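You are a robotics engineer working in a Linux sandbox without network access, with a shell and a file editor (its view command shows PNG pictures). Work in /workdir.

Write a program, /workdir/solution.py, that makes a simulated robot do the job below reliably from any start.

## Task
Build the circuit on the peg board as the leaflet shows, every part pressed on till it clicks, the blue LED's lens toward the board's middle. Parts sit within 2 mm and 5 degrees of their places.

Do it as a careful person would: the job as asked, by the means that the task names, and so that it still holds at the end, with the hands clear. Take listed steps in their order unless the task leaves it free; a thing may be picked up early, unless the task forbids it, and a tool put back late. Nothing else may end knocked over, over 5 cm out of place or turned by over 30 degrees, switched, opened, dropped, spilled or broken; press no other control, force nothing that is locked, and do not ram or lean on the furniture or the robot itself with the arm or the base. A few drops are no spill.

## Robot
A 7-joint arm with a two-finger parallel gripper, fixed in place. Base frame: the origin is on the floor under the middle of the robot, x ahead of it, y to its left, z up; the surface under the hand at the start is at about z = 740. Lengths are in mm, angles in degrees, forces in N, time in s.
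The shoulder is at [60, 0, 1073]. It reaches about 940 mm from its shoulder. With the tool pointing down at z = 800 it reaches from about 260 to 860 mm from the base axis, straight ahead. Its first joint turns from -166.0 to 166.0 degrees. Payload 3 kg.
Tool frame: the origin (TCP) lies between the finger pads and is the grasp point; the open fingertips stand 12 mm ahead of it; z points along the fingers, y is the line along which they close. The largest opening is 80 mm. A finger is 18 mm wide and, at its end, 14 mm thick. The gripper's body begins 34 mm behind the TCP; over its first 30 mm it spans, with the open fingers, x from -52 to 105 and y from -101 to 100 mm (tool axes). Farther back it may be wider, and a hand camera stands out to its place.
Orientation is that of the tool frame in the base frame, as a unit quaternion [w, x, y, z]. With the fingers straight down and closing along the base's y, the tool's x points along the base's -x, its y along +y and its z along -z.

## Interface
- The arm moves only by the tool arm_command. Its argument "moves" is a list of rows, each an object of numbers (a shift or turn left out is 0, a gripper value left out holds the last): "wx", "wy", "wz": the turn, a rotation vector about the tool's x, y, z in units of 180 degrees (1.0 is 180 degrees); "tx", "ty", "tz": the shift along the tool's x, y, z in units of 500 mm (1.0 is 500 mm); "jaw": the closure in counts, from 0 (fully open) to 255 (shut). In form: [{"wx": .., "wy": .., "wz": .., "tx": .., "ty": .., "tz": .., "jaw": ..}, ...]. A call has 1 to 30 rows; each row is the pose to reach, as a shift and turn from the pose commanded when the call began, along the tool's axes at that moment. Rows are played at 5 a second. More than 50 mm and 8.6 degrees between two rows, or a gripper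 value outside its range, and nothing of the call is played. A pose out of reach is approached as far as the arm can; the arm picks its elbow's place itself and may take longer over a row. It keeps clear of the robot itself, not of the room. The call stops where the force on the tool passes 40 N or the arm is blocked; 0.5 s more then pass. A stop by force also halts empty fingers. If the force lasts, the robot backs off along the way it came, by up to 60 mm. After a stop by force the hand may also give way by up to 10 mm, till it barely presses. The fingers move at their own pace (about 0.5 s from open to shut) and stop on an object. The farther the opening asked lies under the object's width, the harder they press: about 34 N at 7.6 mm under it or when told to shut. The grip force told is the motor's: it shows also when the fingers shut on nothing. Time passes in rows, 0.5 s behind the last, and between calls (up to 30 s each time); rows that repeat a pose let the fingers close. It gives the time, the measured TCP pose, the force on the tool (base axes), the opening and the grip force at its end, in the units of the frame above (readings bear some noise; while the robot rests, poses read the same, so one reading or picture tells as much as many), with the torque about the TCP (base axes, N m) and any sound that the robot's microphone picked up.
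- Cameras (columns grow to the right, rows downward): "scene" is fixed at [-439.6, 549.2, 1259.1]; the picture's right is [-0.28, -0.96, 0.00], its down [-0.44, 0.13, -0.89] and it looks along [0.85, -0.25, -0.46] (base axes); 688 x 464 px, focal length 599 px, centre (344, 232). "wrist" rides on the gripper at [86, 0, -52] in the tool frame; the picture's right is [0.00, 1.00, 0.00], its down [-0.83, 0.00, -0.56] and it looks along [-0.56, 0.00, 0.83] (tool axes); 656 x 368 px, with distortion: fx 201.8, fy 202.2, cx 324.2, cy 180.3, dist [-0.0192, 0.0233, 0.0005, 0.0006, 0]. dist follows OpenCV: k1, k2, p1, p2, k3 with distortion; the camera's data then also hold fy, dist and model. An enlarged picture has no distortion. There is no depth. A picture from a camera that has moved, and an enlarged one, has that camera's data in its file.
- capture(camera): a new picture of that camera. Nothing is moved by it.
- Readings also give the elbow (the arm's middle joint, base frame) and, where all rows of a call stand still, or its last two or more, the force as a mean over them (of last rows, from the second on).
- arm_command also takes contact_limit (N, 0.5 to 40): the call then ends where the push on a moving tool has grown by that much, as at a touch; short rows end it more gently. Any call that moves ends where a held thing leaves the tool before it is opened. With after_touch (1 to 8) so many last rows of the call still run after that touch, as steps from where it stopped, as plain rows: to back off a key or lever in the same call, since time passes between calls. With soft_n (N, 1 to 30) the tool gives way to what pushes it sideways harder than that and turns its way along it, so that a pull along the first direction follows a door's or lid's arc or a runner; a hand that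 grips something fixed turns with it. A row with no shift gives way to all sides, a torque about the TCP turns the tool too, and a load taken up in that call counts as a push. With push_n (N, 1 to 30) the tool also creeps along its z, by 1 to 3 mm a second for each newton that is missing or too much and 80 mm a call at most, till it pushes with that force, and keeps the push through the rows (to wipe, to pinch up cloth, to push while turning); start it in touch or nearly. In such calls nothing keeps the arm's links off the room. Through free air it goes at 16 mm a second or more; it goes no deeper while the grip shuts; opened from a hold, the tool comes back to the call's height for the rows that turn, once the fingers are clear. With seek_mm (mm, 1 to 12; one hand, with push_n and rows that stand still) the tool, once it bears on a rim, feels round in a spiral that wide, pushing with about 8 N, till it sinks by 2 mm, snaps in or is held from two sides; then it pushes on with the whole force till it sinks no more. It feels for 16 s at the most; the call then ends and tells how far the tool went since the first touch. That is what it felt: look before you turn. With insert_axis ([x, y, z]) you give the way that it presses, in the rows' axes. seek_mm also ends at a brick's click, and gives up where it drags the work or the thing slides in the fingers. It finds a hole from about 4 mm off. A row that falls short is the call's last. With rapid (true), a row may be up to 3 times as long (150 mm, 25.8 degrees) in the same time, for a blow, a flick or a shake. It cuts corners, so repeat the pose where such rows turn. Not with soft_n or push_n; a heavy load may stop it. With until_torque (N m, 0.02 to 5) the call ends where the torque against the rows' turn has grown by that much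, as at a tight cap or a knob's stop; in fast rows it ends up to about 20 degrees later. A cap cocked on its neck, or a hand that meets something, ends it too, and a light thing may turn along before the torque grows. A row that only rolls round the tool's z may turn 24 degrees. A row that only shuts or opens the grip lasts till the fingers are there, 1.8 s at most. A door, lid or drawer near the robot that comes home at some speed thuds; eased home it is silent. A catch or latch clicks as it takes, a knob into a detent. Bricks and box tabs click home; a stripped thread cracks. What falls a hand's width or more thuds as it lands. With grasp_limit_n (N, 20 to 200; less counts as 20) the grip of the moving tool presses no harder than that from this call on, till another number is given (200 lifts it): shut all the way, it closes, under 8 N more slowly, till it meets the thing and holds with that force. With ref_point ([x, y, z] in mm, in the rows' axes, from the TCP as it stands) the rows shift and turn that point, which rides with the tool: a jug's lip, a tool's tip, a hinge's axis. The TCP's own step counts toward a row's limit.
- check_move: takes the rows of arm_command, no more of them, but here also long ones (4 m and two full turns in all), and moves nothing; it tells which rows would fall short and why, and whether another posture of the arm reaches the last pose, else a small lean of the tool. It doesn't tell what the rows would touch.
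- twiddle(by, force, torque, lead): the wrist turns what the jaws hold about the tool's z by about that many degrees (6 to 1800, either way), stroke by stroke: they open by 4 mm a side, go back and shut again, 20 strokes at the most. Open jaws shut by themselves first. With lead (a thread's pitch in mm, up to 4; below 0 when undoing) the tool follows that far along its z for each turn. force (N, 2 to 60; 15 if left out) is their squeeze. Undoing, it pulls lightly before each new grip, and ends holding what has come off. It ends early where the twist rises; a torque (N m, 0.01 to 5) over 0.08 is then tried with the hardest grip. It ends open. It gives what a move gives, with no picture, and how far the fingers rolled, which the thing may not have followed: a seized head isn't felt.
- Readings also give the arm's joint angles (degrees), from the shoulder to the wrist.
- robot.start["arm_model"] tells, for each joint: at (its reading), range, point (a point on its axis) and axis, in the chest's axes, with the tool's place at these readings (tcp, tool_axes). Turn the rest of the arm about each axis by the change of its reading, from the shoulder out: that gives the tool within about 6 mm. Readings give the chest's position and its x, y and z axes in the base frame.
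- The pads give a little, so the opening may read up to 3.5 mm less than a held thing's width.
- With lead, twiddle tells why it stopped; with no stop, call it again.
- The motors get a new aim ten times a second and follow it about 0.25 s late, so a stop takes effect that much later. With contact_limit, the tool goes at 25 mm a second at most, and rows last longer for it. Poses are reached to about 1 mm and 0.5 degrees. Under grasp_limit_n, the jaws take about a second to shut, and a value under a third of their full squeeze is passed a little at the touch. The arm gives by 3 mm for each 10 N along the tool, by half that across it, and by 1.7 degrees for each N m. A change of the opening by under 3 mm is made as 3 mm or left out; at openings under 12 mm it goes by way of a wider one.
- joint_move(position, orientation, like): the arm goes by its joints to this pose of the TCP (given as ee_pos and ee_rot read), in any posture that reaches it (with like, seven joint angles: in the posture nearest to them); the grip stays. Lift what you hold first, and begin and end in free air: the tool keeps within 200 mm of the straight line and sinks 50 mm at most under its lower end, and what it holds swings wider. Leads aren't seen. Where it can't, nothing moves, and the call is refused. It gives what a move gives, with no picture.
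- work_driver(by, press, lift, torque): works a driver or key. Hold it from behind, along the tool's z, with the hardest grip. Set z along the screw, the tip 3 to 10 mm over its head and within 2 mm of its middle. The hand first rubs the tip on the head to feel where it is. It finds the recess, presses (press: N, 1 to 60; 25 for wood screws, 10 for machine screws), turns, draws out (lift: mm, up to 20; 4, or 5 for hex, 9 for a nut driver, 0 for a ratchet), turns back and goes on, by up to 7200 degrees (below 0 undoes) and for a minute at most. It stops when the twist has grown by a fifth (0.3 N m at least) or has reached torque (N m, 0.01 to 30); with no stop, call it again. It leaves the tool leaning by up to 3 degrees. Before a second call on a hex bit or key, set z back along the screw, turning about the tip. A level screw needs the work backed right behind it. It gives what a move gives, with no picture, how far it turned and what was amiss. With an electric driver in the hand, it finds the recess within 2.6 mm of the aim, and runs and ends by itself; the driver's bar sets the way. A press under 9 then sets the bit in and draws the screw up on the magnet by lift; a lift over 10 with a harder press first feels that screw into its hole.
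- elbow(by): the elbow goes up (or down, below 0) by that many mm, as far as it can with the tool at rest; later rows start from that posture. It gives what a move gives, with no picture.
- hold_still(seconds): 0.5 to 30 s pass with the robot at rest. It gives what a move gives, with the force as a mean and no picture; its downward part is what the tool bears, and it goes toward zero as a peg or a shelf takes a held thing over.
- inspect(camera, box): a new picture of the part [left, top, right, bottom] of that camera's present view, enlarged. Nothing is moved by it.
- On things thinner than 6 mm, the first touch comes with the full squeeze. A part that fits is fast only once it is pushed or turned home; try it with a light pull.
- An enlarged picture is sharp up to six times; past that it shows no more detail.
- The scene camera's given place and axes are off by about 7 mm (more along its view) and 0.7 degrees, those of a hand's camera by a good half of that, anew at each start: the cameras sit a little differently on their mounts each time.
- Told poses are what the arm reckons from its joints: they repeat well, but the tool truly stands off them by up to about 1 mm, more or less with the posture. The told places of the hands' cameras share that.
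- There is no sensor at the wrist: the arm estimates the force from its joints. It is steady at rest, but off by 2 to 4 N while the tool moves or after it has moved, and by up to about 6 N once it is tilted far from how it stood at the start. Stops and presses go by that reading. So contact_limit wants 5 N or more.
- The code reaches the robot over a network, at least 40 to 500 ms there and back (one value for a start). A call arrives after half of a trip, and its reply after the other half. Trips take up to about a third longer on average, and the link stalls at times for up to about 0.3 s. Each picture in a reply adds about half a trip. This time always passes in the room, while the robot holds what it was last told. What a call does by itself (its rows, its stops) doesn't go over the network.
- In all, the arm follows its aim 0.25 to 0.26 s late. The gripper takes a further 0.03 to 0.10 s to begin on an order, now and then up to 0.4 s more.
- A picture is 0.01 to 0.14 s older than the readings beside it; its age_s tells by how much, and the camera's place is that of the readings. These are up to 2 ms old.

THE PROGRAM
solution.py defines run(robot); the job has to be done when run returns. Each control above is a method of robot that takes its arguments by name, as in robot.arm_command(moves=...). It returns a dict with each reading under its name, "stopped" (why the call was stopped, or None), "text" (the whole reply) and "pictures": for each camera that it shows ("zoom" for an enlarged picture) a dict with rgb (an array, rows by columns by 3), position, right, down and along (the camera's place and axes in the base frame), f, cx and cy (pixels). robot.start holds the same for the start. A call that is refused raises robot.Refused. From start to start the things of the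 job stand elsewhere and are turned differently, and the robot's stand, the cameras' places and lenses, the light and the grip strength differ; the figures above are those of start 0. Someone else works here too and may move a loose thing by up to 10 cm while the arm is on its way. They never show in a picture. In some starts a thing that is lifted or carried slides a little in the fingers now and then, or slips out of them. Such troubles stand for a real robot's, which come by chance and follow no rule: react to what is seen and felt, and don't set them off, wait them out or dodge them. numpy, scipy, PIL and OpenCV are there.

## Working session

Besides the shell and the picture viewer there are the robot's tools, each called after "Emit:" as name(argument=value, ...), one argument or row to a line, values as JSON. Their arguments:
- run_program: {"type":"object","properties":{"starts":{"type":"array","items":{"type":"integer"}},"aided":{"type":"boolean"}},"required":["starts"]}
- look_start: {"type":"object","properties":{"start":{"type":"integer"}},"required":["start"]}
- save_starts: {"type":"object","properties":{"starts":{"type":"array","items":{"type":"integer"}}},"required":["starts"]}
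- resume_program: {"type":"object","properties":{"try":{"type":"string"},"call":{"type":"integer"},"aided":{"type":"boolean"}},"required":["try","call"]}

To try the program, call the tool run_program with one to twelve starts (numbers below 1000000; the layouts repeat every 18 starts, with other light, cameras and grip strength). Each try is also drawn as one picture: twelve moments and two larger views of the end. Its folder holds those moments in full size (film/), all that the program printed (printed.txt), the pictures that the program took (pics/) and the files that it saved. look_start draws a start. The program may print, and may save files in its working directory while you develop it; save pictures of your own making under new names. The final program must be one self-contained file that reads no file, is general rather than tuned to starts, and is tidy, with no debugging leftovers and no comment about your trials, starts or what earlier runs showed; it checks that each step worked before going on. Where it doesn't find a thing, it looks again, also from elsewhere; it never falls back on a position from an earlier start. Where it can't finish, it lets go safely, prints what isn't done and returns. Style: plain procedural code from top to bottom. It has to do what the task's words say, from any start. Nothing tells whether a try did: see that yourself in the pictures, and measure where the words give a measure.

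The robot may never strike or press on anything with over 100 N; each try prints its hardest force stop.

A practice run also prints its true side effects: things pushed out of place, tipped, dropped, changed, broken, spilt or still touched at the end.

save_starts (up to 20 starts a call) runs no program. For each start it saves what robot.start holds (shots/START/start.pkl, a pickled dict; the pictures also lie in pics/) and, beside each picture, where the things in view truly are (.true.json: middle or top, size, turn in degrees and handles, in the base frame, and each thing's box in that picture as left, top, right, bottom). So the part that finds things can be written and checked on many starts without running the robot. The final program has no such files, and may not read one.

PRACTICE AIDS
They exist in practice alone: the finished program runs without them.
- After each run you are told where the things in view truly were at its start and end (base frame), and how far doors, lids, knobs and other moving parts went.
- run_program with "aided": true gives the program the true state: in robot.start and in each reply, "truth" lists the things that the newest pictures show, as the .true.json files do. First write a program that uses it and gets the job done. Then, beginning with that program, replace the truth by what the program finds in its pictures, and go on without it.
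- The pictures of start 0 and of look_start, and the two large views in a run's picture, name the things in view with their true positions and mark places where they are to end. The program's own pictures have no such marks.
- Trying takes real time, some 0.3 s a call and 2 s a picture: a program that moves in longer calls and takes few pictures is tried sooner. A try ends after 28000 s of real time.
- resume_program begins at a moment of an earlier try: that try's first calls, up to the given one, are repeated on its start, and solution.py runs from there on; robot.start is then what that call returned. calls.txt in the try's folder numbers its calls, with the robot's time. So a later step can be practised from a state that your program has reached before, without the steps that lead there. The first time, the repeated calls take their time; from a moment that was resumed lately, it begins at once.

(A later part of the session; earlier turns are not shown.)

```bash
cd /workdir && cat src/f_table.py src/h_parts.py
```

```text
# ---------------------------------------------------------------- the table

MAT = 6.0
LEAFLET = SimpleNamespace(edges=marks(rectangle(210, 148.5, 0, 148.5), 0, LIGHT, gap=8),
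                          solids=[solid(prism(rectangle(210, 148.5, 0, 148.5), -0.3, -4))])
SPAN = (720, 400)


def hue_of(rgb):
    """Colour without brightness."""
    shares = rgb[..., :3] + 4
    return 3 * shares / shares.sum(-1, keepdims=True)


def usual(colours):
    """The colour that most of these pixels have."""
    some = colours[::1 + len(colours) // 400]
    near = norm(some[:, None] - some, axis=2) < 0.08
    return np.median(some[near[np.argmax(near.sum(1))]], 0)


def on_plan(job, mask, scale):
    """The points of the table for which a mask over its plan is set."""
    return apply(job.plan, np.c_[np.argwhere(mask)[:, ::-1] / scale - SPAN, np.zeros(mask.sum())])


def plan_mask(job, solids, scale, grow=0):
    mask = np.zeros((int(2 * SPAN[1] * scale), int(2 * SPAN[0] * scale)), np.uint8)
    for s in solids:
        corners = (apply(inv(job.plan), s.corners)[:, :2] + SPAN) * scale
        cv2.fillConvexPoly(mask, cv2.convexHull(np.round(corners).astype(np.int32)), 1)
    return cv2.dilate(mask, np.ones((2 * round(grow * scale) + 1,) * 2, np.uint8)) > 0


def find_leaflet(job, views):
    """The leaflet and its stand as a solid: behind the board, a long foot where all views show paper."""
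    frame, half, scale = job.plan @ pose((0, 250, 0)), (450, 250), 0.4
    paper = np.min([np.where(valid, cv2.dilate(np.log(image[..., 0] + 10), np.ones((5, 5))), 9)
                    for image, valid in (top_view(view, frame, half, scale) for view in views)], 0)
    paper[paper == 9] = np.median(paper[paper < 9])
    peaks = []
    for angle in range(-44, 45, 2):
        def strip(*shape):
            return cv2.filter2D(paper, -1, stencil(rectangle(*shape), angle, scale), borderType=cv2.BORDER_REPLICATE)
        inside = np.min([strip(25, 8, x, 10) for x in (-183, -65, 65, 183)], 0)
        outside = np.max([strip(205, 3, 0, -12), strip(6, 10, -228, 0), strip(6, 10, 228, 0)], 0)
        peaks.append(peak(inside - outside, frame, half, scale, angle))
    starts = [foot @ pose((x, -7, 5.5)) @ turn("x", 60)
              for _, foot in sorted(peaks, key=lambda p: -p[0])[:6] for x in (0, 18, -18, 36, -36)]
    sheet, _ = max((fit(views, LEAFLET, T, (14, 10, 6, 4, 3), (0.1, 3, 0.1, 100, 3, 3)) for T in starts), key=lambda f: f[1])
    corners = apply(sheet, prism(rectangle(212, 150, 0, 148), 0))
    return solid(corners, np.c_[corners[:, :2] - np.outer(corners[:, 2] - job.table, sheet[:2, 2]) / 2, np.full(4, job.table)])


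def find_grounds(job, views, scale=0.5):
    """The table top and the mats on it, each as a solid with its colour."""
    image, valid = 0, False
    for view in views[::-1]:
        view.clear[covered(view, [job.leaflet], 3)] = 0
        layer, seen = top_view(view, job.plan @ lift(MAT), SPAN, scale)
        image, valid = np.where(seen[..., None], layer, image), valid | seen
    hue = hue_of(cv2.GaussianBlur(image, (0, 0), 1))
    board = placed(job.board, BOARD.solids)
    job.white = usual(hue[valid & plan_mask(job, board, scale)])
    valid &= ~plan_mask(job, board, scale, 6)
    grounds, rest, top = [], valid & plan_mask(job, board, scale, 70), job.table
    for _ in range(3):
        colour = usual(hue[rest])
        alike = valid & (norm(hue - colour, axis=2) < max(0.04, 0.45 * norm(colour - job.white)))
        count, labels, sizes, _ = cv2.connectedComponentsWithStats(
            cv2.morphologyEx(alike.astype(np.uint8), cv2.MORPH_OPEN, np.ones((3, 3))), connectivity=4)
        areas = sizes[1:, 4] / scale ** 2
        if count < 2 or areas.max() < 15000:
            break
        keep = 1 + np.flatnonzero(areas > 5000 if not grounds else areas == areas.max())
        points = on_plan(job, np.isin(labels, keep), scale)[:, :2].astype(np.float32)
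        outline = cv2.boxPoints(cv2.minAreaRect(points)) if grounds else cv2.convexHull(points)[:, 0]
        grounds.append(SimpleNamespace(solid=solid(prism(outline, top, top - 20)), colour=colour, top=top))
        if len(grounds) == 1:
            valid &= plan_mask(job, [grounds[0].solid], scale, 10)
            rest = valid & plan_mask(job, board, scale, 280) & ~alike
        else:
            rest &= ~plan_mask(job, [grounds[-1].solid], scale, 4)
        top = job.table + MAT
    return grounds


def find_walls(job):
    """A wall along each edge of the table that faces neither the robot nor the scene camera."""
    corners = cv2.boxPoints(cv2.minAreaRect(np.float32(job.grounds[0].solid.corners[:, :2])))
    watchers = np.array([job.shoulder, job.robot.start["pictures"]["scene"]["position"]])[:, :2]
    walls = []
    for a, b in zip(corners, np.roll(corners, -1, 0)):
        out = 200 * unit(a + b - 2 * corners.mean(0))
        if ((watchers - a) @ out < 0).all():
            walls.append(solid(prism(np.array([a, b, b + out, a + out]), job.table, job.table + 600)))
    return walls


def look_over_table(job):
    """Wide views from over the board and from either side of it, each in four enlarged quarters."""
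    views = []
    for aside, distance in ((0, 470), (-250, 400), (250, 400)):
        target = apply(job.plan, np.r_[(aside, -90) + min(job.doubt, 3) * job.dice.uniform(-20, 20, 2), 0])
        target[:2] += max(0, 430 - radius(job, target)) * job.plan[:2, 1]
        move(job, camera_at(job, target, distance, 0, 8), 80)
        unwind(job)
        views += [take_view(job, middle, 1.96) for middle in product((0, 1), repeat=2)]
    return views


def square(side):
    return np.ones((2 * int(side / 2) + 1,) * 2, np.uint8)


def vivid(job, ground):
    """Whether grey parts stand out against this ground by its colour."""
    return norm(ground.colour - job.white) > 0.14


def mark_things(job, view):
    """Fills the view's fourth channel with how unlike the table and its mats each pixel is."""
    smooth = cv2.GaussianBlur(view.image, (0, 0), 0.8)
    hue, shade = hue_of(smooth), smooth[..., :3].mean(2)
    scale = view.f / (view.pose[2, 3] - job.table)
    table, *mats = [np.uint8(covered(view, [ground.solid])) for ground in job.grounds]
    view.known = (table > 0) & (view.clear > 0)
    view.known &= ~covered(view, [job.leaflet] + placed(job.board, BOARD.solids) + solids_of(job.done, job.board), round(scale))
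    places = [cv2.erode(sum(mats, 0 * table), square(16 * scale)) == 0] + [cv2.dilate(m, square(10 * scale)) > 0 for m in mats]
    unlike = np.full(view.clear.shape, np.inf)
    for ground, there in zip(job.grounds, places):
        off = norm(hue - ground.colour, axis=2) / max(0.14, norm(ground.colour - job.white))
        bare = there & view.known & (off < 0.3)
        if not vivid(job, ground) and bare.sum() > 500:
            black = np.float32((off < 1.3) * (1.7 - 3.3 * shade / np.median(shade[bare])))
            off = np.maximum(off, cv2.morphologyEx(black, cv2.MORPH_OPEN, square(5 * scale)))  # but no strip of shadow
        unlike = np.minimum(unlike, np.where(there, off, np.inf))
    keep_things(view, np.clip((unlike - 0.35) / 0.5, 0, 1), scale)


def keep_things(view, thing, scale):
    """Stores a map of things as the view's fourth channel, without specks and holes."""
    sealed = cv2.morphologyEx(np.uint8((thing > 0.4) & view.known), cv2.MORPH_CLOSE, square(2 * scale))
    _, labels, sizes, _ = cv2.connectedComponentsWithStats(1 - sealed, connectivity=4)
    inner = cv2.erode(np.uint8((labels == 0) | (sizes[labels, 4] < 500 * scale ** 2)), square(3))
    view.image[..., 3] = 255 * cv2.morphologyEx(np.maximum(thing, inner), cv2.MORPH_OPEN, square(3))


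# ---------------------------------------------------------------- the parts
# A part's frame lies on its top face midway between its end studs, x along the row of studs.

PLATE, FOOT = 4.2, 7.35  # the plate's underside, and the sockets' rims, below the top face


def hold(axis, centre, width, cost):
    """A way to pinch a part: along which of its axes, where, and how wide it is there."""
    return SimpleNamespace(axis=np.eye(3)["xyz".index(axis)], centre=np.array(centre, float), width=width, cost=cost)


def kind_of(name, studs, outline, printed, mounted=(), holds=()):
    """A kind of part: its solids, the edges that show it by its contour, its print or both, and its holds."""
    solids = [solid(prism(outline, -0.4, 0.5 - PLATE)), *mounted]
    solids += [solid(prism(circle(4.85, x, sides=10), 0.5 - PLATE, -FOOT)) for x in studs]
    solids += [solid(prism(circle(1.85, x, sides=6), -0.4, 2.8)) for x in studs]
    contour, printed = np.concatenate([s.edges for s in solids]), np.concatenate(printed)
    (hx, hy), y, z = np.ptp(outline, axis=0) / 2, outline[:, 1].mean(), -PLATE / 2
    offsets = [x for x in (0, 6, -6, 13, -13, 24, -24, 45, -45, 64, -64) if abs(x) < hx - 7]
    holds = list(holds) + [hold("y", (x, y, z), 2 * hy, abs(x) / 6 + y / 2) for x in offsets]
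    holds += [hold("z", (x, 0, -2.3), 10.2, 8) for x in (studs[0], studs[-1])]
    holds += [hold(axis, (x, 0, 2), 3.7, 30) for axis in "xy" for x in (studs[0], studs[-1]) if hy < 12]
    if hx < 39:
        holds.append(hold("x", (0, y, z), 2 * hx, 3 if hx < 36 else 12))
    return SimpleNamespace(name=name, solids=solids, corners=np.vstack([s.corners for s in solids]), size=(hx, hy),
                           middle=y, studs=studs, holds=holds, edges=np.concatenate([contour, printed]),
                           contour=SimpleNamespace(solids=solids, edges=contour),
                           print=SimpleNamespace(solids=solids, edges=printed))


def link(name, count):
    studs = 28 * (np.arange(count) - (count - 1) / 2)
    printed = [marks(circle(4.55, x), 0.3, GREEN) for x in studs]
    printed += [marks(circle(4.8, x), z, GREEN, up=-1) for x in studs for z in (-PLATE, 0.7 - FOOT)]
    printed += [marks([(x + d, -3.5), (x + d, 3.5)], 0, GREEN, 1.0, 1.2) for x in studs[:-1] for d in (11, 14, 17)]
    return kind_of(name, studs, octagon(studs[-1] + 7.1, 6.5, 3.7), printed)


def module(name, label, ink, mounted=(), holds=()):
    """A grey plate with a label; the tint label tells that from the plate, and ink its lines from it."""
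    printed = [marks([(x, -7.5), (x, 7.5)], 0, ink, 0.6, 1.2) for x in (-21.41, 21.41)]
    printed += [marks(circle(4.44, x), 0.57, THING if label is None else -label) for x in (-28, 28)]
    if label is not None:
        printed += [marks(octagon(37.55, 9.75, 5.4), 0, label)]
    return kind_of(name, (-28, 28), octagon(38.9, 11.1, 6.2), printed, mounted, holds)


def column(*rings, x=0.0):
    return solid(*(prism(circle(r, x, sides=12), z) for r, z in rings))


LINKS = TWO, THREE, SIX = link("two-stud link", 2), link("three-stud link", 3), link("six-stud link", 6)
RESISTOR = module("resistor", -LIGHT, LIGHT)
SWITCH = module("switch", -RED, LIGHT, [solid(prism(rectangle(8.4, 4.4), 0, 2.5)), solid(prism(rectangle(6.8, 3), 2.5, 9))])
FUSE = module("fuse", -BLUE, -RED, [solid(prism(rectangle(5, 3), 0, 4))], [hold("y", (0, 0, 3), 6, 8)])
LED = module("LED", -BLUE, LIGHT, [column((2.6, 0), (2.6, 5), x=16)], [hold("y", (16, 0, 3), 5.2, 10)])
CAPACITOR = module("capacitor", None, -LIGHT, [column((2.6, 0), (2.6, 6))], [hold(axis, (0, 0, 4), 5.2, 6) for axis in "xy"])
LAMP = module("lamp", -BLUE, -RED, [column((7.4, 0), (7.4, 4.4)), column((5.5, 4.4), (5.5, 12.5)),
                                    column((4.3, 12.5), (6, 17.5), (5.1, 21.3), (2.3, 23.8))],
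              [hold("x", (0, 0, z), 11.8, 3) for z in (9, 12)])
MOTOR = module("motor", -LIGHT, LIGHT, [column((9.9, 0), (9.9, 24.5))],
               [hold("x", (0, 0, z), 19.8, 3) for z in (12, 17)])
OVERTURNED = module("overturned module", None, -LIGHT)  # of whichever kind
BATTERY = kind_of("battery", (-28, 28), rectangle(38.6, 31.2, 0, 20.7),
                  [marks(circle(4.44, x), 0.57, LIGHT) for x in (-28, 28)]
                  + [marks(rectangle(3.4, 4.6, x, y), 0, RED) for x, y in ((-34.5, 21.2), (34.5, 40.2))],
                  [solid(prism(rectangle(29.4, 19.6, 0, 31), 0, 7), prism(rectangle(29.4, 13, 0, 31.5), 14.3)),
                   *(solid(prism(rectangle(1.3, 19.7, x, 31), 0, 13.3)) for x in (-28.1, 28.1))],
                  [hold("x", (0, 29, 5), 58.8, 0)])

# The leaflet, level by level. A part's x runs from its first peg to its second: so the battery's
# cells lie toward column 0, and the LED's lens toward the board's middle.
CIRCUIT = (((BATTERY, "T2", "R2"), (TWO, "P2", "Q2"), (TWO, "U2", "V2"), (SIX, "P4", "P9"), (SIX, "V4", "V9"),
            (THREE, "R5", "T5"), (THREE, "R7", "T7"), (THREE, "R9", "T9")),
           ((TWO, "Q2", "R2"), (TWO, "T2", "U2"), (SWITCH, "P2", "P4"), (FUSE, "V2", "V4"), (RESISTOR, "P5", "R5"),
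            (RESISTOR, "P7", "R7"), (RESISTOR, "T9", "V9"), (LED, "V5", "T5"), (LAMP, "T7", "V7"), (MOTOR, "P9", "R9")),
           ((CAPACITOR, "R5", "R7"), (CAPACITOR, "T7", "T9")))


def places_of_circuit():
    """Each part's place, as its pose on the board when it is snapped on."""
    return [SimpleNamespace(kind=kind, level=level, name=f"{kind.name} {a}-{b}",
                            pose=pose((peg(a) + peg(b)) / 2) @ lift(12.35 + 7.0 * level) @ turn("z", heading(peg(b) - peg(a))))
            for level, row in enumerate(CIRCUIT) for kind, a, b in row]


def solids_of(parts, frame=np.eye(4)):
    return [s for part in parts for s in placed(frame @ part.pose, part.kind.solids)]
```

```bash
cd /workdir && cat src/i_find.py src/i_hunt.py; cat dev.py
```

```text
# ---------------------------------------------------------------- finding the loose parts

ON_EDGE = (38.9, 3.5)
STANCES = ([(kind, kind.size, roll, 0) for kind in LINKS for roll in (0, 50, -50, 90, -90, 158, -158)]
           + [(kind, (kind.size[0], 2), roll, 0) for kind in LINKS for roll in (90, -90)]
           + [(kind, kind.size, 0, 0) for kind in (RESISTOR, CAPACITOR, FUSE)]
           + [(OVERTURNED, OVERTURNED.size, 165, flip) for flip in (0, 180)]
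           + [(kind, ON_EDGE, roll, flip) for kind, roll in ((LAMP, 100), (MOTOR, 100), (OVERTURNED, 90)) for flip in (0, 180)]
           + [(BATTERY, BATTERY.size, 0, flip) for flip in (0, 90, 180, 270)])


def unexplained(views, solids, frame, half, scale):
    """Level slices through what the solids leave unexplained: 1 where all views show a thing, -1 where one shows none."""
    layers = []
    for view in views:
        free = view.known & ~covered(view, solids, 1 + round(2 * view.f / (view.pose[2, 3] - frame[2, 3])))
        layer = SimpleNamespace(**{**vars(view), "image": view.image[..., 3] / 127.5 - 1, "clear": np.float32(free)})
        slices = [top_view(layer, frame @ lift(z), half, scale) for z in (5, 11, 17, 22)]
        layers.append([np.where(valid, image, np.nan) for image, valid in slices])
    return np.nan_to_num(np.fmin.reduce(layers), nan=-0.1)


def blobs_of(mask, least):
    """The mask's patches of at least so many pixels, the largest first."""
    _, labels, sizes, _ = cv2.connectedComponentsWithStats(cv2.morphologyEx(np.uint8(mask), cv2.MORPH_OPEN, np.ones((2, 2))))
    return [labels == 1 + k for k in np.argsort(-sizes[1:, 4]) if sizes[1 + k, 4] >= least]


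def guesses(slices, blob, frame, half, scale):
    """Kinds and rough poses that might account for a blob."""
    bars = {}
    for size in {stance[1] for stance in STANCES}:
        shown, height = (slices[1:].max(0), 12) if size[1] < 4 else (slices[:2].max(0), 8)
        peaks = [peak(np.where(blob, cv2.filter2D(shown, -1, stencil(rectangle(*size), angle, scale)), -1),
                      frame @ lift(height), half, scale, angle) for angle in range(0, 180, 5)]
        filled, T = max(peaks, key=lambda p: p[0])
        if filled > (-0.3 if size[1] < 7 else 0.3):
            bars[size] = T
    return [(kind, bars[size] @ turn("z", flip) @ turn("x", roll) @ pose((0, -kind.middle, 2)))
            for kind, size, roll, flip in STANCES if size in bars]


def colour_at(job, views, T, xs, ys, z=0.0):
    """The middling colour at a grid of points of a part where it glares least; black if a view shows no thing there."""
    x, y = np.meshgrid(xs, ys)
    grid = np.stack([x, y, np.full(x.shape, z)], -1)
    colours = [np.median(sample(view.image, pixels(view, grid, T)), (0, 1)) for view in views]
    return min((colour[:3] * (colour[3] > 100) for colour in colours), key=sum) / job.white


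def named_module(job, views, T):
    """Which module lies face up at T, by its label and what stands on it; and its pose."""
    label = colour_at(job, views, T, np.r_[-33:34:2.0], (-8, -7, -6, 6, 7, 8))
    rim = colour_at(job, views, T, np.r_[-30:31:2.0], (-10.3, 10.3)).mean()
    red, green, blue = hue_of(label)
    if red - blue < 0.2:
        top = min(colour_at(job, views, T, np.r_[-2:3.0] + x, np.r_[-2:3.0] + y, 24.5).mean() for x, y in circle(6, sides=6))
        return (CAPACITOR if label.mean() > 0.86 * rim else SWITCH if label.mean() > 0.5 * rim
                else MOTOR if top > 0.52 * rim else RESISTOR), T
    if green - blue > 1.7 * (red - green):
        return LAMP, T
    lenses = [hue_of(colour_at(job, views, T, np.r_[-1:2.0] + x, (-1, 0, 1), 3))[2] for x in (16, -16)]
    return (LED, T @ turn("z", 180 * np.argmax(lenses))) if max(lenses) > 1.1 else (FUSE, T)


def named_on_edge(views, T):
    """Which module stands on its edge at T, by what juts out from either face; and its pose."""
    for (kind, x, lowest), P in product(((MOTOR, 7.7, 7), (LAMP, 1, 17)), (T, T @ lift(-PLATE) @ turn("x", 180))):
        points = [[(side * x, 0, z) for side in (1, -1) for z in range(lowest, 22, 2)]]
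        if all(sample(view.image[..., 3] * view.known, pixels(view, points, P)).mean() > 105 for view in views):
            return kind, fit(views, kind, P, (2, 1, 0.6))[0]
    return OVERTURNED, T


def best_of(job, views, candidates):
    """The candidate whose edges the views bear out best, or None if they bear out none."""
    best, most = None, 0
    for kind, T in candidates:
        T = fit(views, kind, T, (3, 2, 1, 0.6))[0]
        agreed, sought = agreement(views, kind, T, 0.6)
        if agreed > 0.55 * sought and 2 * agreed - sought > most and apply(T, kind.corners)[:, 2].min() > job.table - 2.5:
            best, most = SimpleNamespace(kind=kind, pose=T), 2 * agreed - sought
    return best


def whole_part(job, views, rough):
    """The best of these guesses, or of the links that it may be a stretch of, if the views show all of it."""
    candidates = []
    for kind, T in rough:
        T = fit(views, kind.contour, T, (7, 4, 2), (0.1, 0.1, 0.3, 0.2, 0.5, 0.1))[0]
        face_up = kind.size == RESISTOR.size and tilt_of(T) < 50
        candidates.append(named_module(job, views, fit(views, kind, T, (2, 1))[0]) if face_up else (kind, T))
    part = best_of(job, views, candidates)
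    if part and part.kind.size == RESISTOR.size and tilt_of(part.pose) < 50:
        part = best_of(job, views, [named_module(job, views, part.pose)])
    if part and part.kind.size == RESISTOR.size and 50 < tilt_of(part.pose) < 135:
        part.kind, part.pose = named_on_edge(views, part.pose)
    if part and part.kind in (TWO, THREE):
        part = best_of(job, views, [(kind, part.pose @ pose((x, 0, 0))) for kind in LINKS
                                    for x in kind.studs - part.kind.studs[0] if x <= kind.studs[-1] - part.kind.studs[-1]])
    if part and all(sample(view.clear, pixels(view, part.kind.corners, part.pose)[None], cv2.BORDER_CONSTANT).min() > 0.99
                    for view in views):
        return part
    return None


def lies_flat(job, part):
    """Whether a part stands face up on its sockets, all on one level ground."""
    feet, corners = apply(part.pose, [(x, 0, -FOOT) for x in part.kind.studs]), apply(part.pose, part.kind.corners)
    for ground in job.grounds[::-1]:
        off = outside(ground.solid, corners * (1, 1, 0) + (0, 0, ground.top - 10))
        if off.min() < 1:
            return off.max() < -1 and tilt_of(part.pose) < 20 and np.abs(feet[:, 2] - ground.top).max() < 3
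    return False


def trued(job, views, part):
    """A part's pose, levelled if it lies flat, and taken from its print if shadows have led its contour astray."""
    T, printed = part.pose, part.kind.print
    if lies_flat(job, part):
        level = pose(T[:3, 3]) @ turn("z", heading(T[:3, 0]))
        T = fit(views, part.kind, level, (2, 1, 0.6), (0.1, 0.1, 0.1, 300, 300, 0.1))[0]
    by_print = fit(views, printed, T, (3, 2, 1, 0.6), (0.1, 0.1, 0.1, 0.5, 0.5, 0.1))[0]
    agreed, sought = agreement(views, printed, by_print, 0.6)
    return by_print if agreed > max(40, 0.8 * sought, 1.2 * agreement(views, printed, T, 0.6)[0]) else T


def identify(job, views, frame, half, scale=0.5):
    """Adds the parts that the views show on a level patch and that are not yet known."""
    dismissed = False
    while len(views) > 1:
        slices = unexplained(views, solids_of(job.loose), frame, half, scale)
        blobs = blobs_of(np.where(dismissed, 0, slices[:3].max(0)) > 0, 150 * scale ** 2)
        if not blobs:
            break
        blob = cv2.dilate(np.uint8(blobs[0]), square(3)) > 0
        part = whole_part(job, views, guesses(slices, blob, frame, half, scale))
        if part and all(norm(part.pose[:3, 3] - other.pose[:3, 3]) > 5 for other in job.loose):
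            part.pose = trued(job, views, part)
            job.loose.append(part)
        else:
            dismissed = dismissed | blob


def scan(job, target, half):
    views = look_from_two_sides(job, target, half)
    identify(job, views, pose((*target[:2], job.table)), np.full(2, norm(half)))
    return views


def still_shown(views, part):
    """Whether the views that should show a known part do."""
    points = np.vstack([s.corners.mean(0) for s in part.kind.solids])
    for view in views:
        at = pixels(view, points, part.pose)[None]
        if sample(np.float32(view.known), at, cv2.BORDER_CONSTANT).min() > 0.99 and sample(view.image, at)[..., 3].mean() < 100:
            return False
    return True


def lacking(job, kind):
    """How many parts of a kind are neither on the board nor known to lie about."""
    return sum(place.kind is kind for place in job.todo) - sum(part.kind is kind for part in job.loose)


def missing(job):
    """Whether a part is lacking that no overturned module can account for."""
    kinds = {place.kind.name: place.kind for place in job.todo}.values()
    short = [kind for kind in kinds for _ in range(lacking(job, kind))]
    return len(short) > -lacking(job, OVERTURNED) or any(kind.size != OVERTURNED.size for kind in short)


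def survey(job, views):
    """Scans what the wide views show beyond the known parts, till none is lacking; the rest is kept as clutter."""
    scale, tried = 0.5, []
    for view in views:
        mark_things(job, view)
    job.loose = [part for part in job.loose if still_shown(views, part) and lacking(job, part.kind) >= 0]
    table = cv2.erode(np.uint8(plan_mask(job, [job.grounds[0].solid], scale)), square(16 * scale)) > 0
    table &= ~plan_mask(job, [job.leaflet], scale, 6)
    job.clutter = []
    while missing(job):
        shown = unexplained(views, solids_of(job.loose), job.plan, SPAN, scale)[:3].max(0) > 0
        shown &= table & ~plan_mask(job, solids_of(job.loose), scale, 8)
        shown = cv2.morphologyEx(np.uint8(shown), cv2.MORPH_CLOSE, square(10 * scale))
        patches = [on_plan(job, blob, scale) for blob in blobs_of(shown, 120 * scale ** 2)]
        patches = [p for p in patches if radius(job, p.mean(0)) < 950]
        tries = [sum(norm(p.mean(0) - spot) < 25 for spot in tried) for p in patches]
        if min(tries, default=2) > 1:
            job.clutter = [solid(prism(p[:, :2], job.table, job.table + 20)) for p in patches]
            return
        here = tool_pose(job)[:3, 3]
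        order = sorted(zip(tries, patches), key=lambda pair: (pair[0], norm(pair[1].mean(0) - here)))
        frame = turn("z", azimuth(job, order[0][1].mean(0)))
        group = apply(inv(frame), order[0][1])
        tried.append(order[0][1].mean(0))
        for count, patch in order[1:]:
            larger = np.vstack([group, apply(inv(frame), patch)])
            if count == 0 and (np.ptp(larger, axis=0)[:2] < (125, 200)).all():
                group = larger
                tried.append(patch.mean(0))
        target = apply(frame, (group.min(0) + group.max(0)) / 2) + (0, 0, 10)
        known = len(job.loose)
        close = scan(job, target, np.maximum(np.ptp(group, axis=0)[:2] / 2 + 18, 55 + 25 * order[0][0]))
        if order[0][0] and len(job.loose) == known:
            hunt(job, close, order[0][1])


def look_over_board(job, margin=0):
    """Two views of the board from fixed perches, each with the board's pose in it; none if the board is lost."""
    for _ in range(2):
        views = []
        for perch in job.perches:
            travel(job, job.board @ perch, 80)
            views.append(look(job, apply(job.board, prism(rectangle(160 + margin, 118 + margin), 0, 25))))
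            views[-1].board = sight_board(job, views[-1:])
        unwind(job)
        if all(view.board is not None for view in views):
            return views
        if not follow_board(job):
            break
    return []


def mark_changes(job, view, before):
    """Marks things as on the table, but on the board by how unlike an earlier view from the same perch each pixel is."""
    mark_things(job, view)
    scale, corners = view.f / (view.pose[2, 3] - view.board[2, 3]), prism(rectangle(160, 118), 8)
    warp = cv2.getPerspectiveTransform(*(np.float32(pixels(v, corners, v.board)) for v in (before, view)))
    old = cv2.warpPerspective(np.dstack([before.image[..., :3], before.clear]), warp, view.clear.shape[::-1])
    there = covered(view, placed(view.board, BOARD.solids + solids_of(job.done)), round(3 * scale))
    view.known = np.where(there, (old[..., 3] > 0.99) & (view.clear > 0), view.known)
    new, old = (np.log(cv2.GaussianBlur(image[..., :3], (0, 0), 0.55 * scale) + 20) for image in (view.image, old))
    off = np.maximum(cv2.erode(old, square(2 * scale)) - new, new - cv2.dilate(old, square(2 * scale))).max(2)
    keep_things(view, np.where(there, np.clip((off - 0.06) / 0.2, 0, 1), view.image[..., 3] / 255), scale)


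# ---------------------------------------------------------------- hunting for a part that has fallen
# It may lie in any pose and against any background, so many poses are tried at once on the
# pictures' own edges. An edge's direction is kept as a vector of twice its angle.

SIGHTS = unit(np.random.default_rng(0).normal(size=(300, 3)))


def steps(v):
    T = np.tile(np.eye(4), (len(v), 1, 1))
    T[:, :3, 3], T[:, :3, :3] = v[:, :3], Rotation.from_rotvec(v[:, 3:], degrees=True).as_matrix()
    return T


def edges_shown(kind, eye):
    """How much each of a part's edge samples counts as seen from the eye."""
    edges = kind.edges
    facing = np.einsum("nij,nj->ni", edges["faces"], unit(eye - edges["at"]))
    shown = (facing.prod(1) < 0) & ~crossings(kind.solids, edges["at"], eye)[0]
    return shown * np.where(edges["tint"][:, 3] > 0, 1, 0.5 * (facing[:, 0] > 0.15))


def grain(job, view, patch):
    """A map of the directions of the view's edges where a part about the patch may show, and that region itself."""
    outline = cv2.convexHull(np.float32(patch[:, :2]))
    near, far = (covered(view, [solid(prism((outline + circle(r, sides=8)).reshape(-1, 2), patch[0, 2], patch[0, 2] + 25))])
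                 for r in (7, 30))
    dy, dx = np.gradient(np.log(cv2.GaussianBlur(view.image[..., :3], (0, 0), 0.7) + 20), axis=(0, 1))
    xx, xy, yy = (dx * dx).mean(2), (dx * dy).mean(2), (dy * dy).mean(2)
    inside = near | far & ~covered(view, solids_of(job.done, job.board), 4)
    inside &= ~covered(view, solids_of(job.loose)) & (view.clear > 0)
    pale = covered(view, [ground.solid for ground in job.grounds if not vivid(job, ground)])
    inside &= ~view.known | pale | (cv2.dilate(view.image[..., 3], square(9)) > 100)
    return np.float32(np.dstack([yy - xx, -2 * xy, xx + yy + 0.0004]) / (xx + yy + 0.0004)[..., None] * inside[..., None])


def likeness(views, maps, edges, shown, poses):
    """For each pose, how many of the edge samples the maps bear out, and how many they ought to."""
    at, along = np.float32(np.c_[edges["at"], np.ones(len(edges))].T), np.float32(edges["along"].T)
    agreed = sought = 0
    for view, image in zip(views, maps):
        P = np.float32((inv(view.pose) @ poses)[:, :3])
        q, a = P @ at, P[..., :3] @ along
        xy = q[:, :2] / q[:, 2:]
        u, v = (a[:, :2] - xy * a[:, 2:]).transpose(1, 0, 2)
        g = sample(image, np.float32(view.centre) + view.f * xy.transpose(0, 2, 1), cv2.BORDER_CONSTANT)
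        weight = shown[np.argmin(np.einsum("nij,ni->nj", P[..., :3], P[..., 3]) @ SIGHTS.T, 1)]
        match = (g[..., 0] * (u * u - v * v) + 2 * g[..., 1] * u * v) / (u * u + v * v + 0.05)
        agreed, sought = agreed + (weight * (match + 0.3 * (g[..., 2] - 1))).sum(1), sought + weight.sum(1)
    return agreed, sought


def sunk(job, kind, poses):
    """Which poses would put the part into the table, the board or a part that is on it."""
    poses = (inv(job.board) @ poses)[:, :3]
    x, y, z = (poses @ np.c_[kind.corners, np.ones(len(kind.corners))][::3].T).transpose(1, 0, 2)
    middles = poses @ (0, kind.middle, -PLATE / 2, 1)
    within = [outside(place.kind.solids[0], apply(inv(place.pose), middles)) < 1.5 for place in job.done]
    return np.any([(z < np.where((np.abs(x) < 152) & (np.abs(y) < 110), -1.5, -SHEET - 2.5)).any(1), *within], 0)


def likeliest(job, views, grains, kind, patch):
    """The part's likeliest pose about a patch for each way up that it may lie, each with its merit and share."""
    shown, dice, parts = np.float32([edges_shown(kind, 250 * sight) for sight in SIGHTS]), job.dice, []
    spread = np.array([1.5, 1, 1.5, 150 / kind.size[1] ** 1.4, 80 / kind.size[0], 60 / kind.size[0]])
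    for roll in (0, 90, -90, 180):
        starts = np.c_[dice.choice(patch, 9000) + dice.normal((0, 0, 10), (3, 3, 8), (9000, 3)), np.zeros((9000, 2)), dice.uniform(0, 360, 9000)]
        poses = (steps(starts) @ steps(np.outer(dice.normal(0, 15, 9000), np.eye(6)[4]))
                 @ steps(np.outer(dice.normal(roll, 25, 9000), np.eye(6)[3])) @ pose((0, -kind.middle, 0)))
        for blur, count, stride in ((3, 500, 3), (2, 250, 3), (1.2, 100, 2), (0.6, 24, 1), (0.3, 6, 1)):
            maps = [cv2.GaussianBlur(g, (0, 0), blur * view.f / norm(view.pose[:3, 3] - patch[0])) for g, view in zip(grains, views)]

            def merits(poses):
                agreed, sought = likeness(views, maps, kind.edges[::stride], shown[:, ::stride], poses)
                rolled = np.cos(np.arctan2(poses[:, 2, 1], poses[:, 2, 2]) - np.radians(roll)) < 0.6
                return agreed - 0.09 / blur * sought - 1000 * (rolled | sunk(job, kind, poses))

            merit = merits(poses)
            poses, merit = poses[np.argsort(-merit)[:count]], -np.sort(-merit)[:count]
            for _ in range(60):
                trials = poses @ steps(dice.normal(0, blur * spread, (count, 6)) * dice.integers(2, size=(count, 6)))
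                tried = merits(trials)
                poses[tried > merit], merit = trials[tried > merit], np.maximum(merit, tried)
        T, plain = poses[np.argmax(merit)], kind.edges["tint"][:, 3] > 0
        agreed, sought = (np.ravel(likeness(views, maps, kind.edges[plain], shown[:, plain], T[None]))
                          + 0.5 * np.array(agreement(views, SimpleNamespace(solids=kind.solids, edges=kind.edges[~plain]), T, 0.8)))
        parts.append(SimpleNamespace(kind=kind, pose=T, merit=agreed - 0.35 * sought, share=agreed / sought))
    return parts


def hunt(job, views, patch):
    """Adds the lacking part that the views show about a patch of points, if there is one."""
    kinds = {place.kind.name: place.kind for place in job.todo if lacking(job, place.kind) > 0}
    if len(views) < 2 or not kinds:
        return False
    grains = [grain(job, view, patch) for view in views]
    parts = [part for kind in kinds.values() for part in likeliest(job, views, grains, kind, patch)]
    part = max(parts, key=lambda part: part.merit)
    note("hunt", views[0].k, part.kind.name, part.pose[:3, 3], "share", round(part.share, 2), [(round(p.merit), round(tilt_of(p.pose))) for p in parts], pic=(views[0], part.kind, part.pose))  #dbg
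    dump(f"patch{views[0].k:03d}", patch)  #dbg
    if part.share < 0.42 - 0.03 * min(job.doubt, 4):
        return False
    if part.kind is LED and tilt_of(part.pose) < 50:
        part.pose = named_module(job, views, part.pose)[1]
    job.loose.append(part)
    return True


import pickle as _pickle, time as _time
np.set_printoptions(precision=2, suppress=True, linewidth=200)
def pack(v):
    d = dict(vars(v)); d['image'] = cv2.imencode('.png', v.image[..., :3].astype(np.uint8))[1]; d['clear'] = np.packbits(v.clear > .5)
    return {k: d[k] for k in ('told', 'pose', 'f', 'image', 'centre', 'clear', 'tool', 'opening') if k in d}
def unpack(d):
    v = SimpleNamespace(**d); rgb = cv2.imdecode(v.image, 1); h, w = rgb.shape[:2]
    v.image = np.dstack([rgb, np.zeros((h, w))]).astype(np.float32); v.clear = np.unpackbits(v.clear)[:h*w].reshape(h, w).astype(np.float32); return v
def dump(name, obj): _pickle.dump(obj, open(name + '.pkl', 'wb'))
def bgr(v): return v.image[..., 2::-1].clip(0, 255).astype(np.uint8).copy()
def overlay(v, model, T, im=None, col=(0, 255, 0), up=1):
    im = cv2.resize(bgr(v), None, fx=up, fy=up, interpolation=cv2.INTER_CUBIC) if im is None else im
    e = model.edges; eye = (inv(T) @ v.pose)[:3, 3]
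    f = np.einsum("nij,nj->ni", e["faces"], eye - e["at"]); e = e[f.prod(1) < 0]
    e = e[~crossings(model.solids, e['at'], eye)[0]]
    for p in pixels(v, e['at'], T):
        if np.abs(p).max() < 3000: cv2.circle(im, tuple(int(round(16*((x+.5)*up-.5))) for x in p), 12, col, -1, cv2.LINE_AA, 4)
    return im
_LOG = dict(n=0, k=0, t0=_time.time())
def note(*a, pic=None):
    txt = ' '.join(str(np.round(x, 2)) if isinstance(x, np.ndarray) and x.dtype.kind == 'f' or isinstance(x, list) and x and all(isinstance(y, float) for y in x) else str(x) for x in a)
    if pic is not None:
        _LOG['n'] += 1; txt += f" [{_LOG['n']}]"
        cv2.imwrite(f"o{_LOG['n']:03d}.jpg", overlay(*pic))
    with open('log.txt', 'a') as f: f.write(f"{_time.time() - _LOG['t0']:.0f} {txt}\n")
_take_view = take_view
def take_view(job, middle, zoom, past_load=True):
    v = _take_view(job, middle, zoom, past_load); _LOG['k'] = v.k = _LOG.get('k', 0) + 1
    st = {k: getattr(job, k) for k in ('board', 'correction', 'table', 'plan', 'leaflet', 'grounds', 'white', 'clutter', 'tall', 'perches', 'failed', 'doubt', 'shift') if hasattr(job, k)}
    st['loose'] = [(p.kind.name, p.pose) for p in job.loose]; st['done'] = [p.name for p in job.done]; st['seats'] = [p.pose for p in job.done]
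    dump(f"v{_LOG['k']:03d}", dict(view=pack(v), state=st, n=_LOG['n'], time=job.reading['time']))
    return v

_identify = identify
def identify(job, views, frame, half, scale=0.5):
    n = len(job.loose); _identify(job, views, frame, half, scale)
    if _LOG['k']: open('scans.txt', 'a').write(repr((_LOG['k'] - len(views) + 1, len(views), frame.round(3).tolist(), [float(h) for h in half], [(p.kind.name, round(tilt_of(p.pose))) for p in job.loose[n:]])) + '\n')
```

```bash
cd /workdir && cp -r src src_v038 && for f in src/*.py; do awk -v f=$f 'length>120 && !/#dbg$/ {print f":"NR": "length": "$0}' $f; done; python -m pyflakes --version; nproc; cat odd.py
```

```text
src/c_arm.py:5: 123: SPARE = np.array([(4, 4, 4, 27, 50, 7, 4), (-4, -4, -4, -6, -50, -4, -4)])  # left unused at the ends of the joints' ranges
src/e_board.py:123: 131:     for stand in ((190, -70, 25), (190, 0, 45), (190, 80, 10), (190, 150, 5), (180, 0, -5), (260, 0, 10, 140), (260, 0, 10, -140)):
src/e_board.py:127: 135:             T, share = max((fit([view], BOARD, job.board, (*wide, 10, 6, 3, 1.5, 0.8)) for wide in ((), (20, 14))), key=lambda f: f[1])
src/f_table.py:52: 125:     sheet, _ = max((fit(views, LEAFLET, T, (14, 10, 6, 4, 3), (0.1, 3, 0.1, 100, 3, 3)) for T in starts), key=lambda f: f[1])
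src/f_table.py:54: 127:     return solid(corners, np.c_[corners[:, :2] - np.outer(corners[:, 2] - job.table, sheet[:2, 2]) / 2, np.full(4, job.table)])
src/f_table.py:130: 128:     view.known &= ~covered(view, [job.leaflet] + placed(job.board, BOARD.solids) + solids_of(job.done, job.board), round(scale))
src/f_table.py:131: 127:     places = [cv2.erode(sum(mats, 0 * table), square(16 * scale)) == 0] + [cv2.dilate(m, square(10 * scale)) > 0 for m in mats]
src/g_travel.py:27: 124:     for back, up, level in sorted(product((0, 40, 80, 120, 180), (0, 50), (0, 1)), key=lambda way: np.dot(way, (1, 1, 70))):
src/g_travel.py:32: 122:         hits = [clearance(placed(P, carried), job.tall) < room or apply(P, corners)[:, 2].min() < floor for P in way[:-1]]
src/g_travel.py:69: 121:             tool = camera_at(job, target, distance / np.cos(np.radians(slant)) ** 0.7, 0, slant, side * aside * distance)
src/h_parts.py:56: 124: SWITCH = module("switch", -RED, LIGHT, [solid(prism(rectangle(8.4, 4.4), 0, 2.5)), solid(prism(rectangle(6.8, 3), 2.5, 9))])
src/h_parts.py:59: 125: CAPACITOR = module("capacitor", None, -LIGHT, [column((2.6, 0), (2.6, 6))], [hold(axis, (0, 0, 4), 5.2, 6) for axis in "xy"])
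src/h_parts.py:85: 127:                             pose=pose((peg(a) + peg(b)) / 2) @ lift(12.35 + 7.0 * level) @ turn("z", heading(peg(b) - peg(a))))
src/i_find.py:10: 127:            + [(kind, ON_EDGE, roll, flip) for kind, roll in ((LAMP, 100), (MOTOR, 100), (OVERTURNED, 90)) for flip in (0, 180)]
src/i_find.py:15: 122:     """Level slices through what the solids leave unexplained: 1 where all views show a thing, -1 where one shows none."""
src/i_find.py:27: 125:     _, labels, sizes, _ = cv2.connectedComponentsWithStats(cv2.morphologyEx(np.uint8(mask), cv2.MORPH_OPEN, np.ones((2, 2))))
src/i_find.py:59: 125:         top = min(colour_at(job, views, T, np.r_[-2:3.0] + x, np.r_[-2:3.0] + y, 24.5).mean() for x, y in circle(6, sides=6))
src/i_find.py:83: 122:         if agreed > 0.55 * sought and 2 * agreed - sought > most and apply(T, kind.corners)[:, 2].min() > job.table - 2.5:
src/i_find.py:102: 123:                                     for x in kind.studs - part.kind.studs[0] if x <= kind.studs[-1] - part.kind.studs[-1]])
src/i_find.py:103: 122:     if part and all(sample(view.clear, pixels(view, part.kind.corners, part.pose)[None], cv2.BORDER_CONSTANT).min() > 0.99
src/i_find.py:158: 128:         if sample(np.float32(view.known), at, cv2.BORDER_CONSTANT).min() > 0.99 and sample(view.image, at)[..., 3].mean() < 100:
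src/i_find.py:228: 121:     """Marks things as on the table, but on the board by how unlike an earlier view from the same perch each pixel is."""
src/i_hunt.py:27: 124:     near, far = (covered(view, [solid(prism((outline + circle(r, sides=8)).reshape(-1, 2), patch[0, 2], patch[0, 2] + 25))])
src/i_hunt.py:35: 122:     return np.float32(np.dstack([yy - xx, -2 * xy, xx + yy + 0.0004]) / (xx + yy + 0.0004)[..., None] * inside[..., None])
src/i_hunt.py:68: 145:         starts = np.c_[dice.choice(patch, 9000) + dice.normal((0, 0, 10), (3, 3, 8), (9000, 3)), np.zeros((9000, 2)), dice.uniform(0, 360, 9000)]
src/i_hunt.py:72: 133:             maps = [cv2.GaussianBlur(g, (0, 0), blur * view.f / norm(view.pose[:3, 3] - patch[0])) for g, view in zip(grains, views)]
src/i_hunt.py:87: 132:                           + 0.5 * np.array(agreement(views, SimpleNamespace(solids=kind.solids, edges=kind.edges[~plain]), T, 0.8)))
src/j_plan.py:10: 130:     return scenery(job) + (job.clutter + job.strays if job.doubt < 3 else []) + solids_of(others) + solids_of(job.done, job.board)
src/j_plan.py:26: 128:         if best[1] > 0 and has_room(job, T, opening, solids) and clearance(fingers(T, opening) + placed(T, BODY), own, 1) > 0.7:
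src/j_plan.py:65: 128:                 options.append(SimpleNamespace(part=part, kind=part.kind, hold=hold, tool=T, seat=seat, there=there, cost=cost))
src/j_plan.py:116: 124:             for askew, side, lean, aside, depth in product(askews, (1, -1), (-34, -27, -20, -10, 0, 10, 20, 30, 38, 44, 50),
src/j_plan.py:135: 123:                 best = SimpleNamespace(part=part, kind=part.kind, hold=hold, tool=T, opening=opening, cost=cost + crowding)
src/j_plan.py:175: 124:             if (all(room_over(job, shift @ job.board, place) > least for place in job.todo) and clearance(board, others) > 1
src/j_plan.py:176: 121:                     and outside(job.grounds[0].solid, board[0].corners * (1, 1, 0) + (0, 0, job.table - 10)).max() < 15):
src/k_act.py:136: 121:         slid = max((tried(*start, 0.2) for start in product((0, 3, -3, 6, -6), (-2, 2), (0, 6, -6))), key=lambda f: f[1])
src/k_act.py:145: 122:     job.load.held = pose(sockets) @ turn("x", -np.clip(roll, -3, 3)) @ pose(-sockets) @ now  # the studs forgive that much
src/k_act.py:183: 123:     """Brings the held part close over its place, following the board if that is moved. Gives the place's pose, or None."""
src/y_job.py:12: 130:                            table=TABLE, reached={}, loose=[], clutter=[], strays=[], load=None, todo=places_of_circuit(), done=[],
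src/y_job.py:132: 121:                   and (wanted or job.clutter) and clearance(solids_of([part]), solids_of(wanted) + job.clutter, 25) < 25]
2
import sys,re,glob
for tag in sys.argv[1:]:
  for d in sorted(glob.glob(f'runs/{tag}*'),key=lambda d:(d[:8],int(d.split('start')[1]))):
    if not glob.glob(f"{d}/log.txt"): print("#####",d,"no log"); continue
    txt=open(f'{d}/log.txt').read(); print('#####',d[5:],txt.split('\n')[-2].split()[0],'s',open(f'{d}/printed.txt').read()[-300:].strip())
    blocks=re.split(r'\n(?=\d+ == )',txt); last=None
    for b in blocks:
        L=[l for l in b.split('\n') if l]
        ck=re.search(r'check (\S+)',b)
        normal='== direct' in L[0] and not re.search(r'fail|not placed|travel|follow|slid\?|stock|no room|searched|STOP|hover 0\.[0-5]',b) and b.count('in hand')==1 and ck and float(ck[1])>.5
        if normal: continue
        keep=[l for l in L if not re.search(r' board 0\.[6-9]| board 1\.0| gripped |calibrate 0\.[89]|calibrate 1|truth|set down True None| hover (0\.[6-9]|1\.0)|unwind|elbow|by joints \[.*None|check (0\.[5-9]|1\.0)|press \S+ snap None',l)]
        t=' | '.join(re.sub(r'\s+',' ',l if i==0 else l.split(' ',1)[1]).replace('[ ','[').replace(' ]',']').replace('. ',' ').replace('.]',']').replace('-stud link','').replace('== ','') for i,l in enumerate(keep))
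        if t: print(t[:600])
python3.13: No module named pyflakes
```

```bash
cd /workdir && grep -H -E "lowering failed None|travel None" runs/03[2-8]*/log.txt | cut -c1-260
```

```text
runs/036_start47/log.txt:1120 travel None [656.98 388.63 822.12] for [658.48 389.5  786.65] from [394.33 426.65 955.05] [-17.56   0.21 -30.87  -0.08   0.23   0.08] [  24.   78.   20.   29.   -9.  100. -157.]
runs/036_start47/log.txt:1123 travel None [656.28 388.63 822.02] for [658.48 389.5  786.65] from [656.98 388.63 822.12] [-18.12   0.08 -30.47  -0.18   0.08   0.09] [  24.   78.   20.   28.   -9.  100. -157.]
runs/036_start51/log.txt:452 travel None [285.98 368.19 823.17] for [288.5  365.02 823.38] from [289.08 364.39 776.77] [-4.04  0.2   0.23 -0.08 -0.12 -0.32] [ 33.  13.  23. 150. -14.  19. -58.]
runs/038_start54/log.txt:1423 travel None [441.2  444.42 821.16] for [437.94 446.32 822.48] from [436.9  446.82 783.76] [-3.74  0.38  1.34  0.04 -0.13 -0.05] [ 48.  29.   1. 119.  -2.  32.  87.]
runs/038_start71/log.txt:1678 lowering failed None [-3.69 -0.22  2.17 -0.29 -0.72 -0.12]
```

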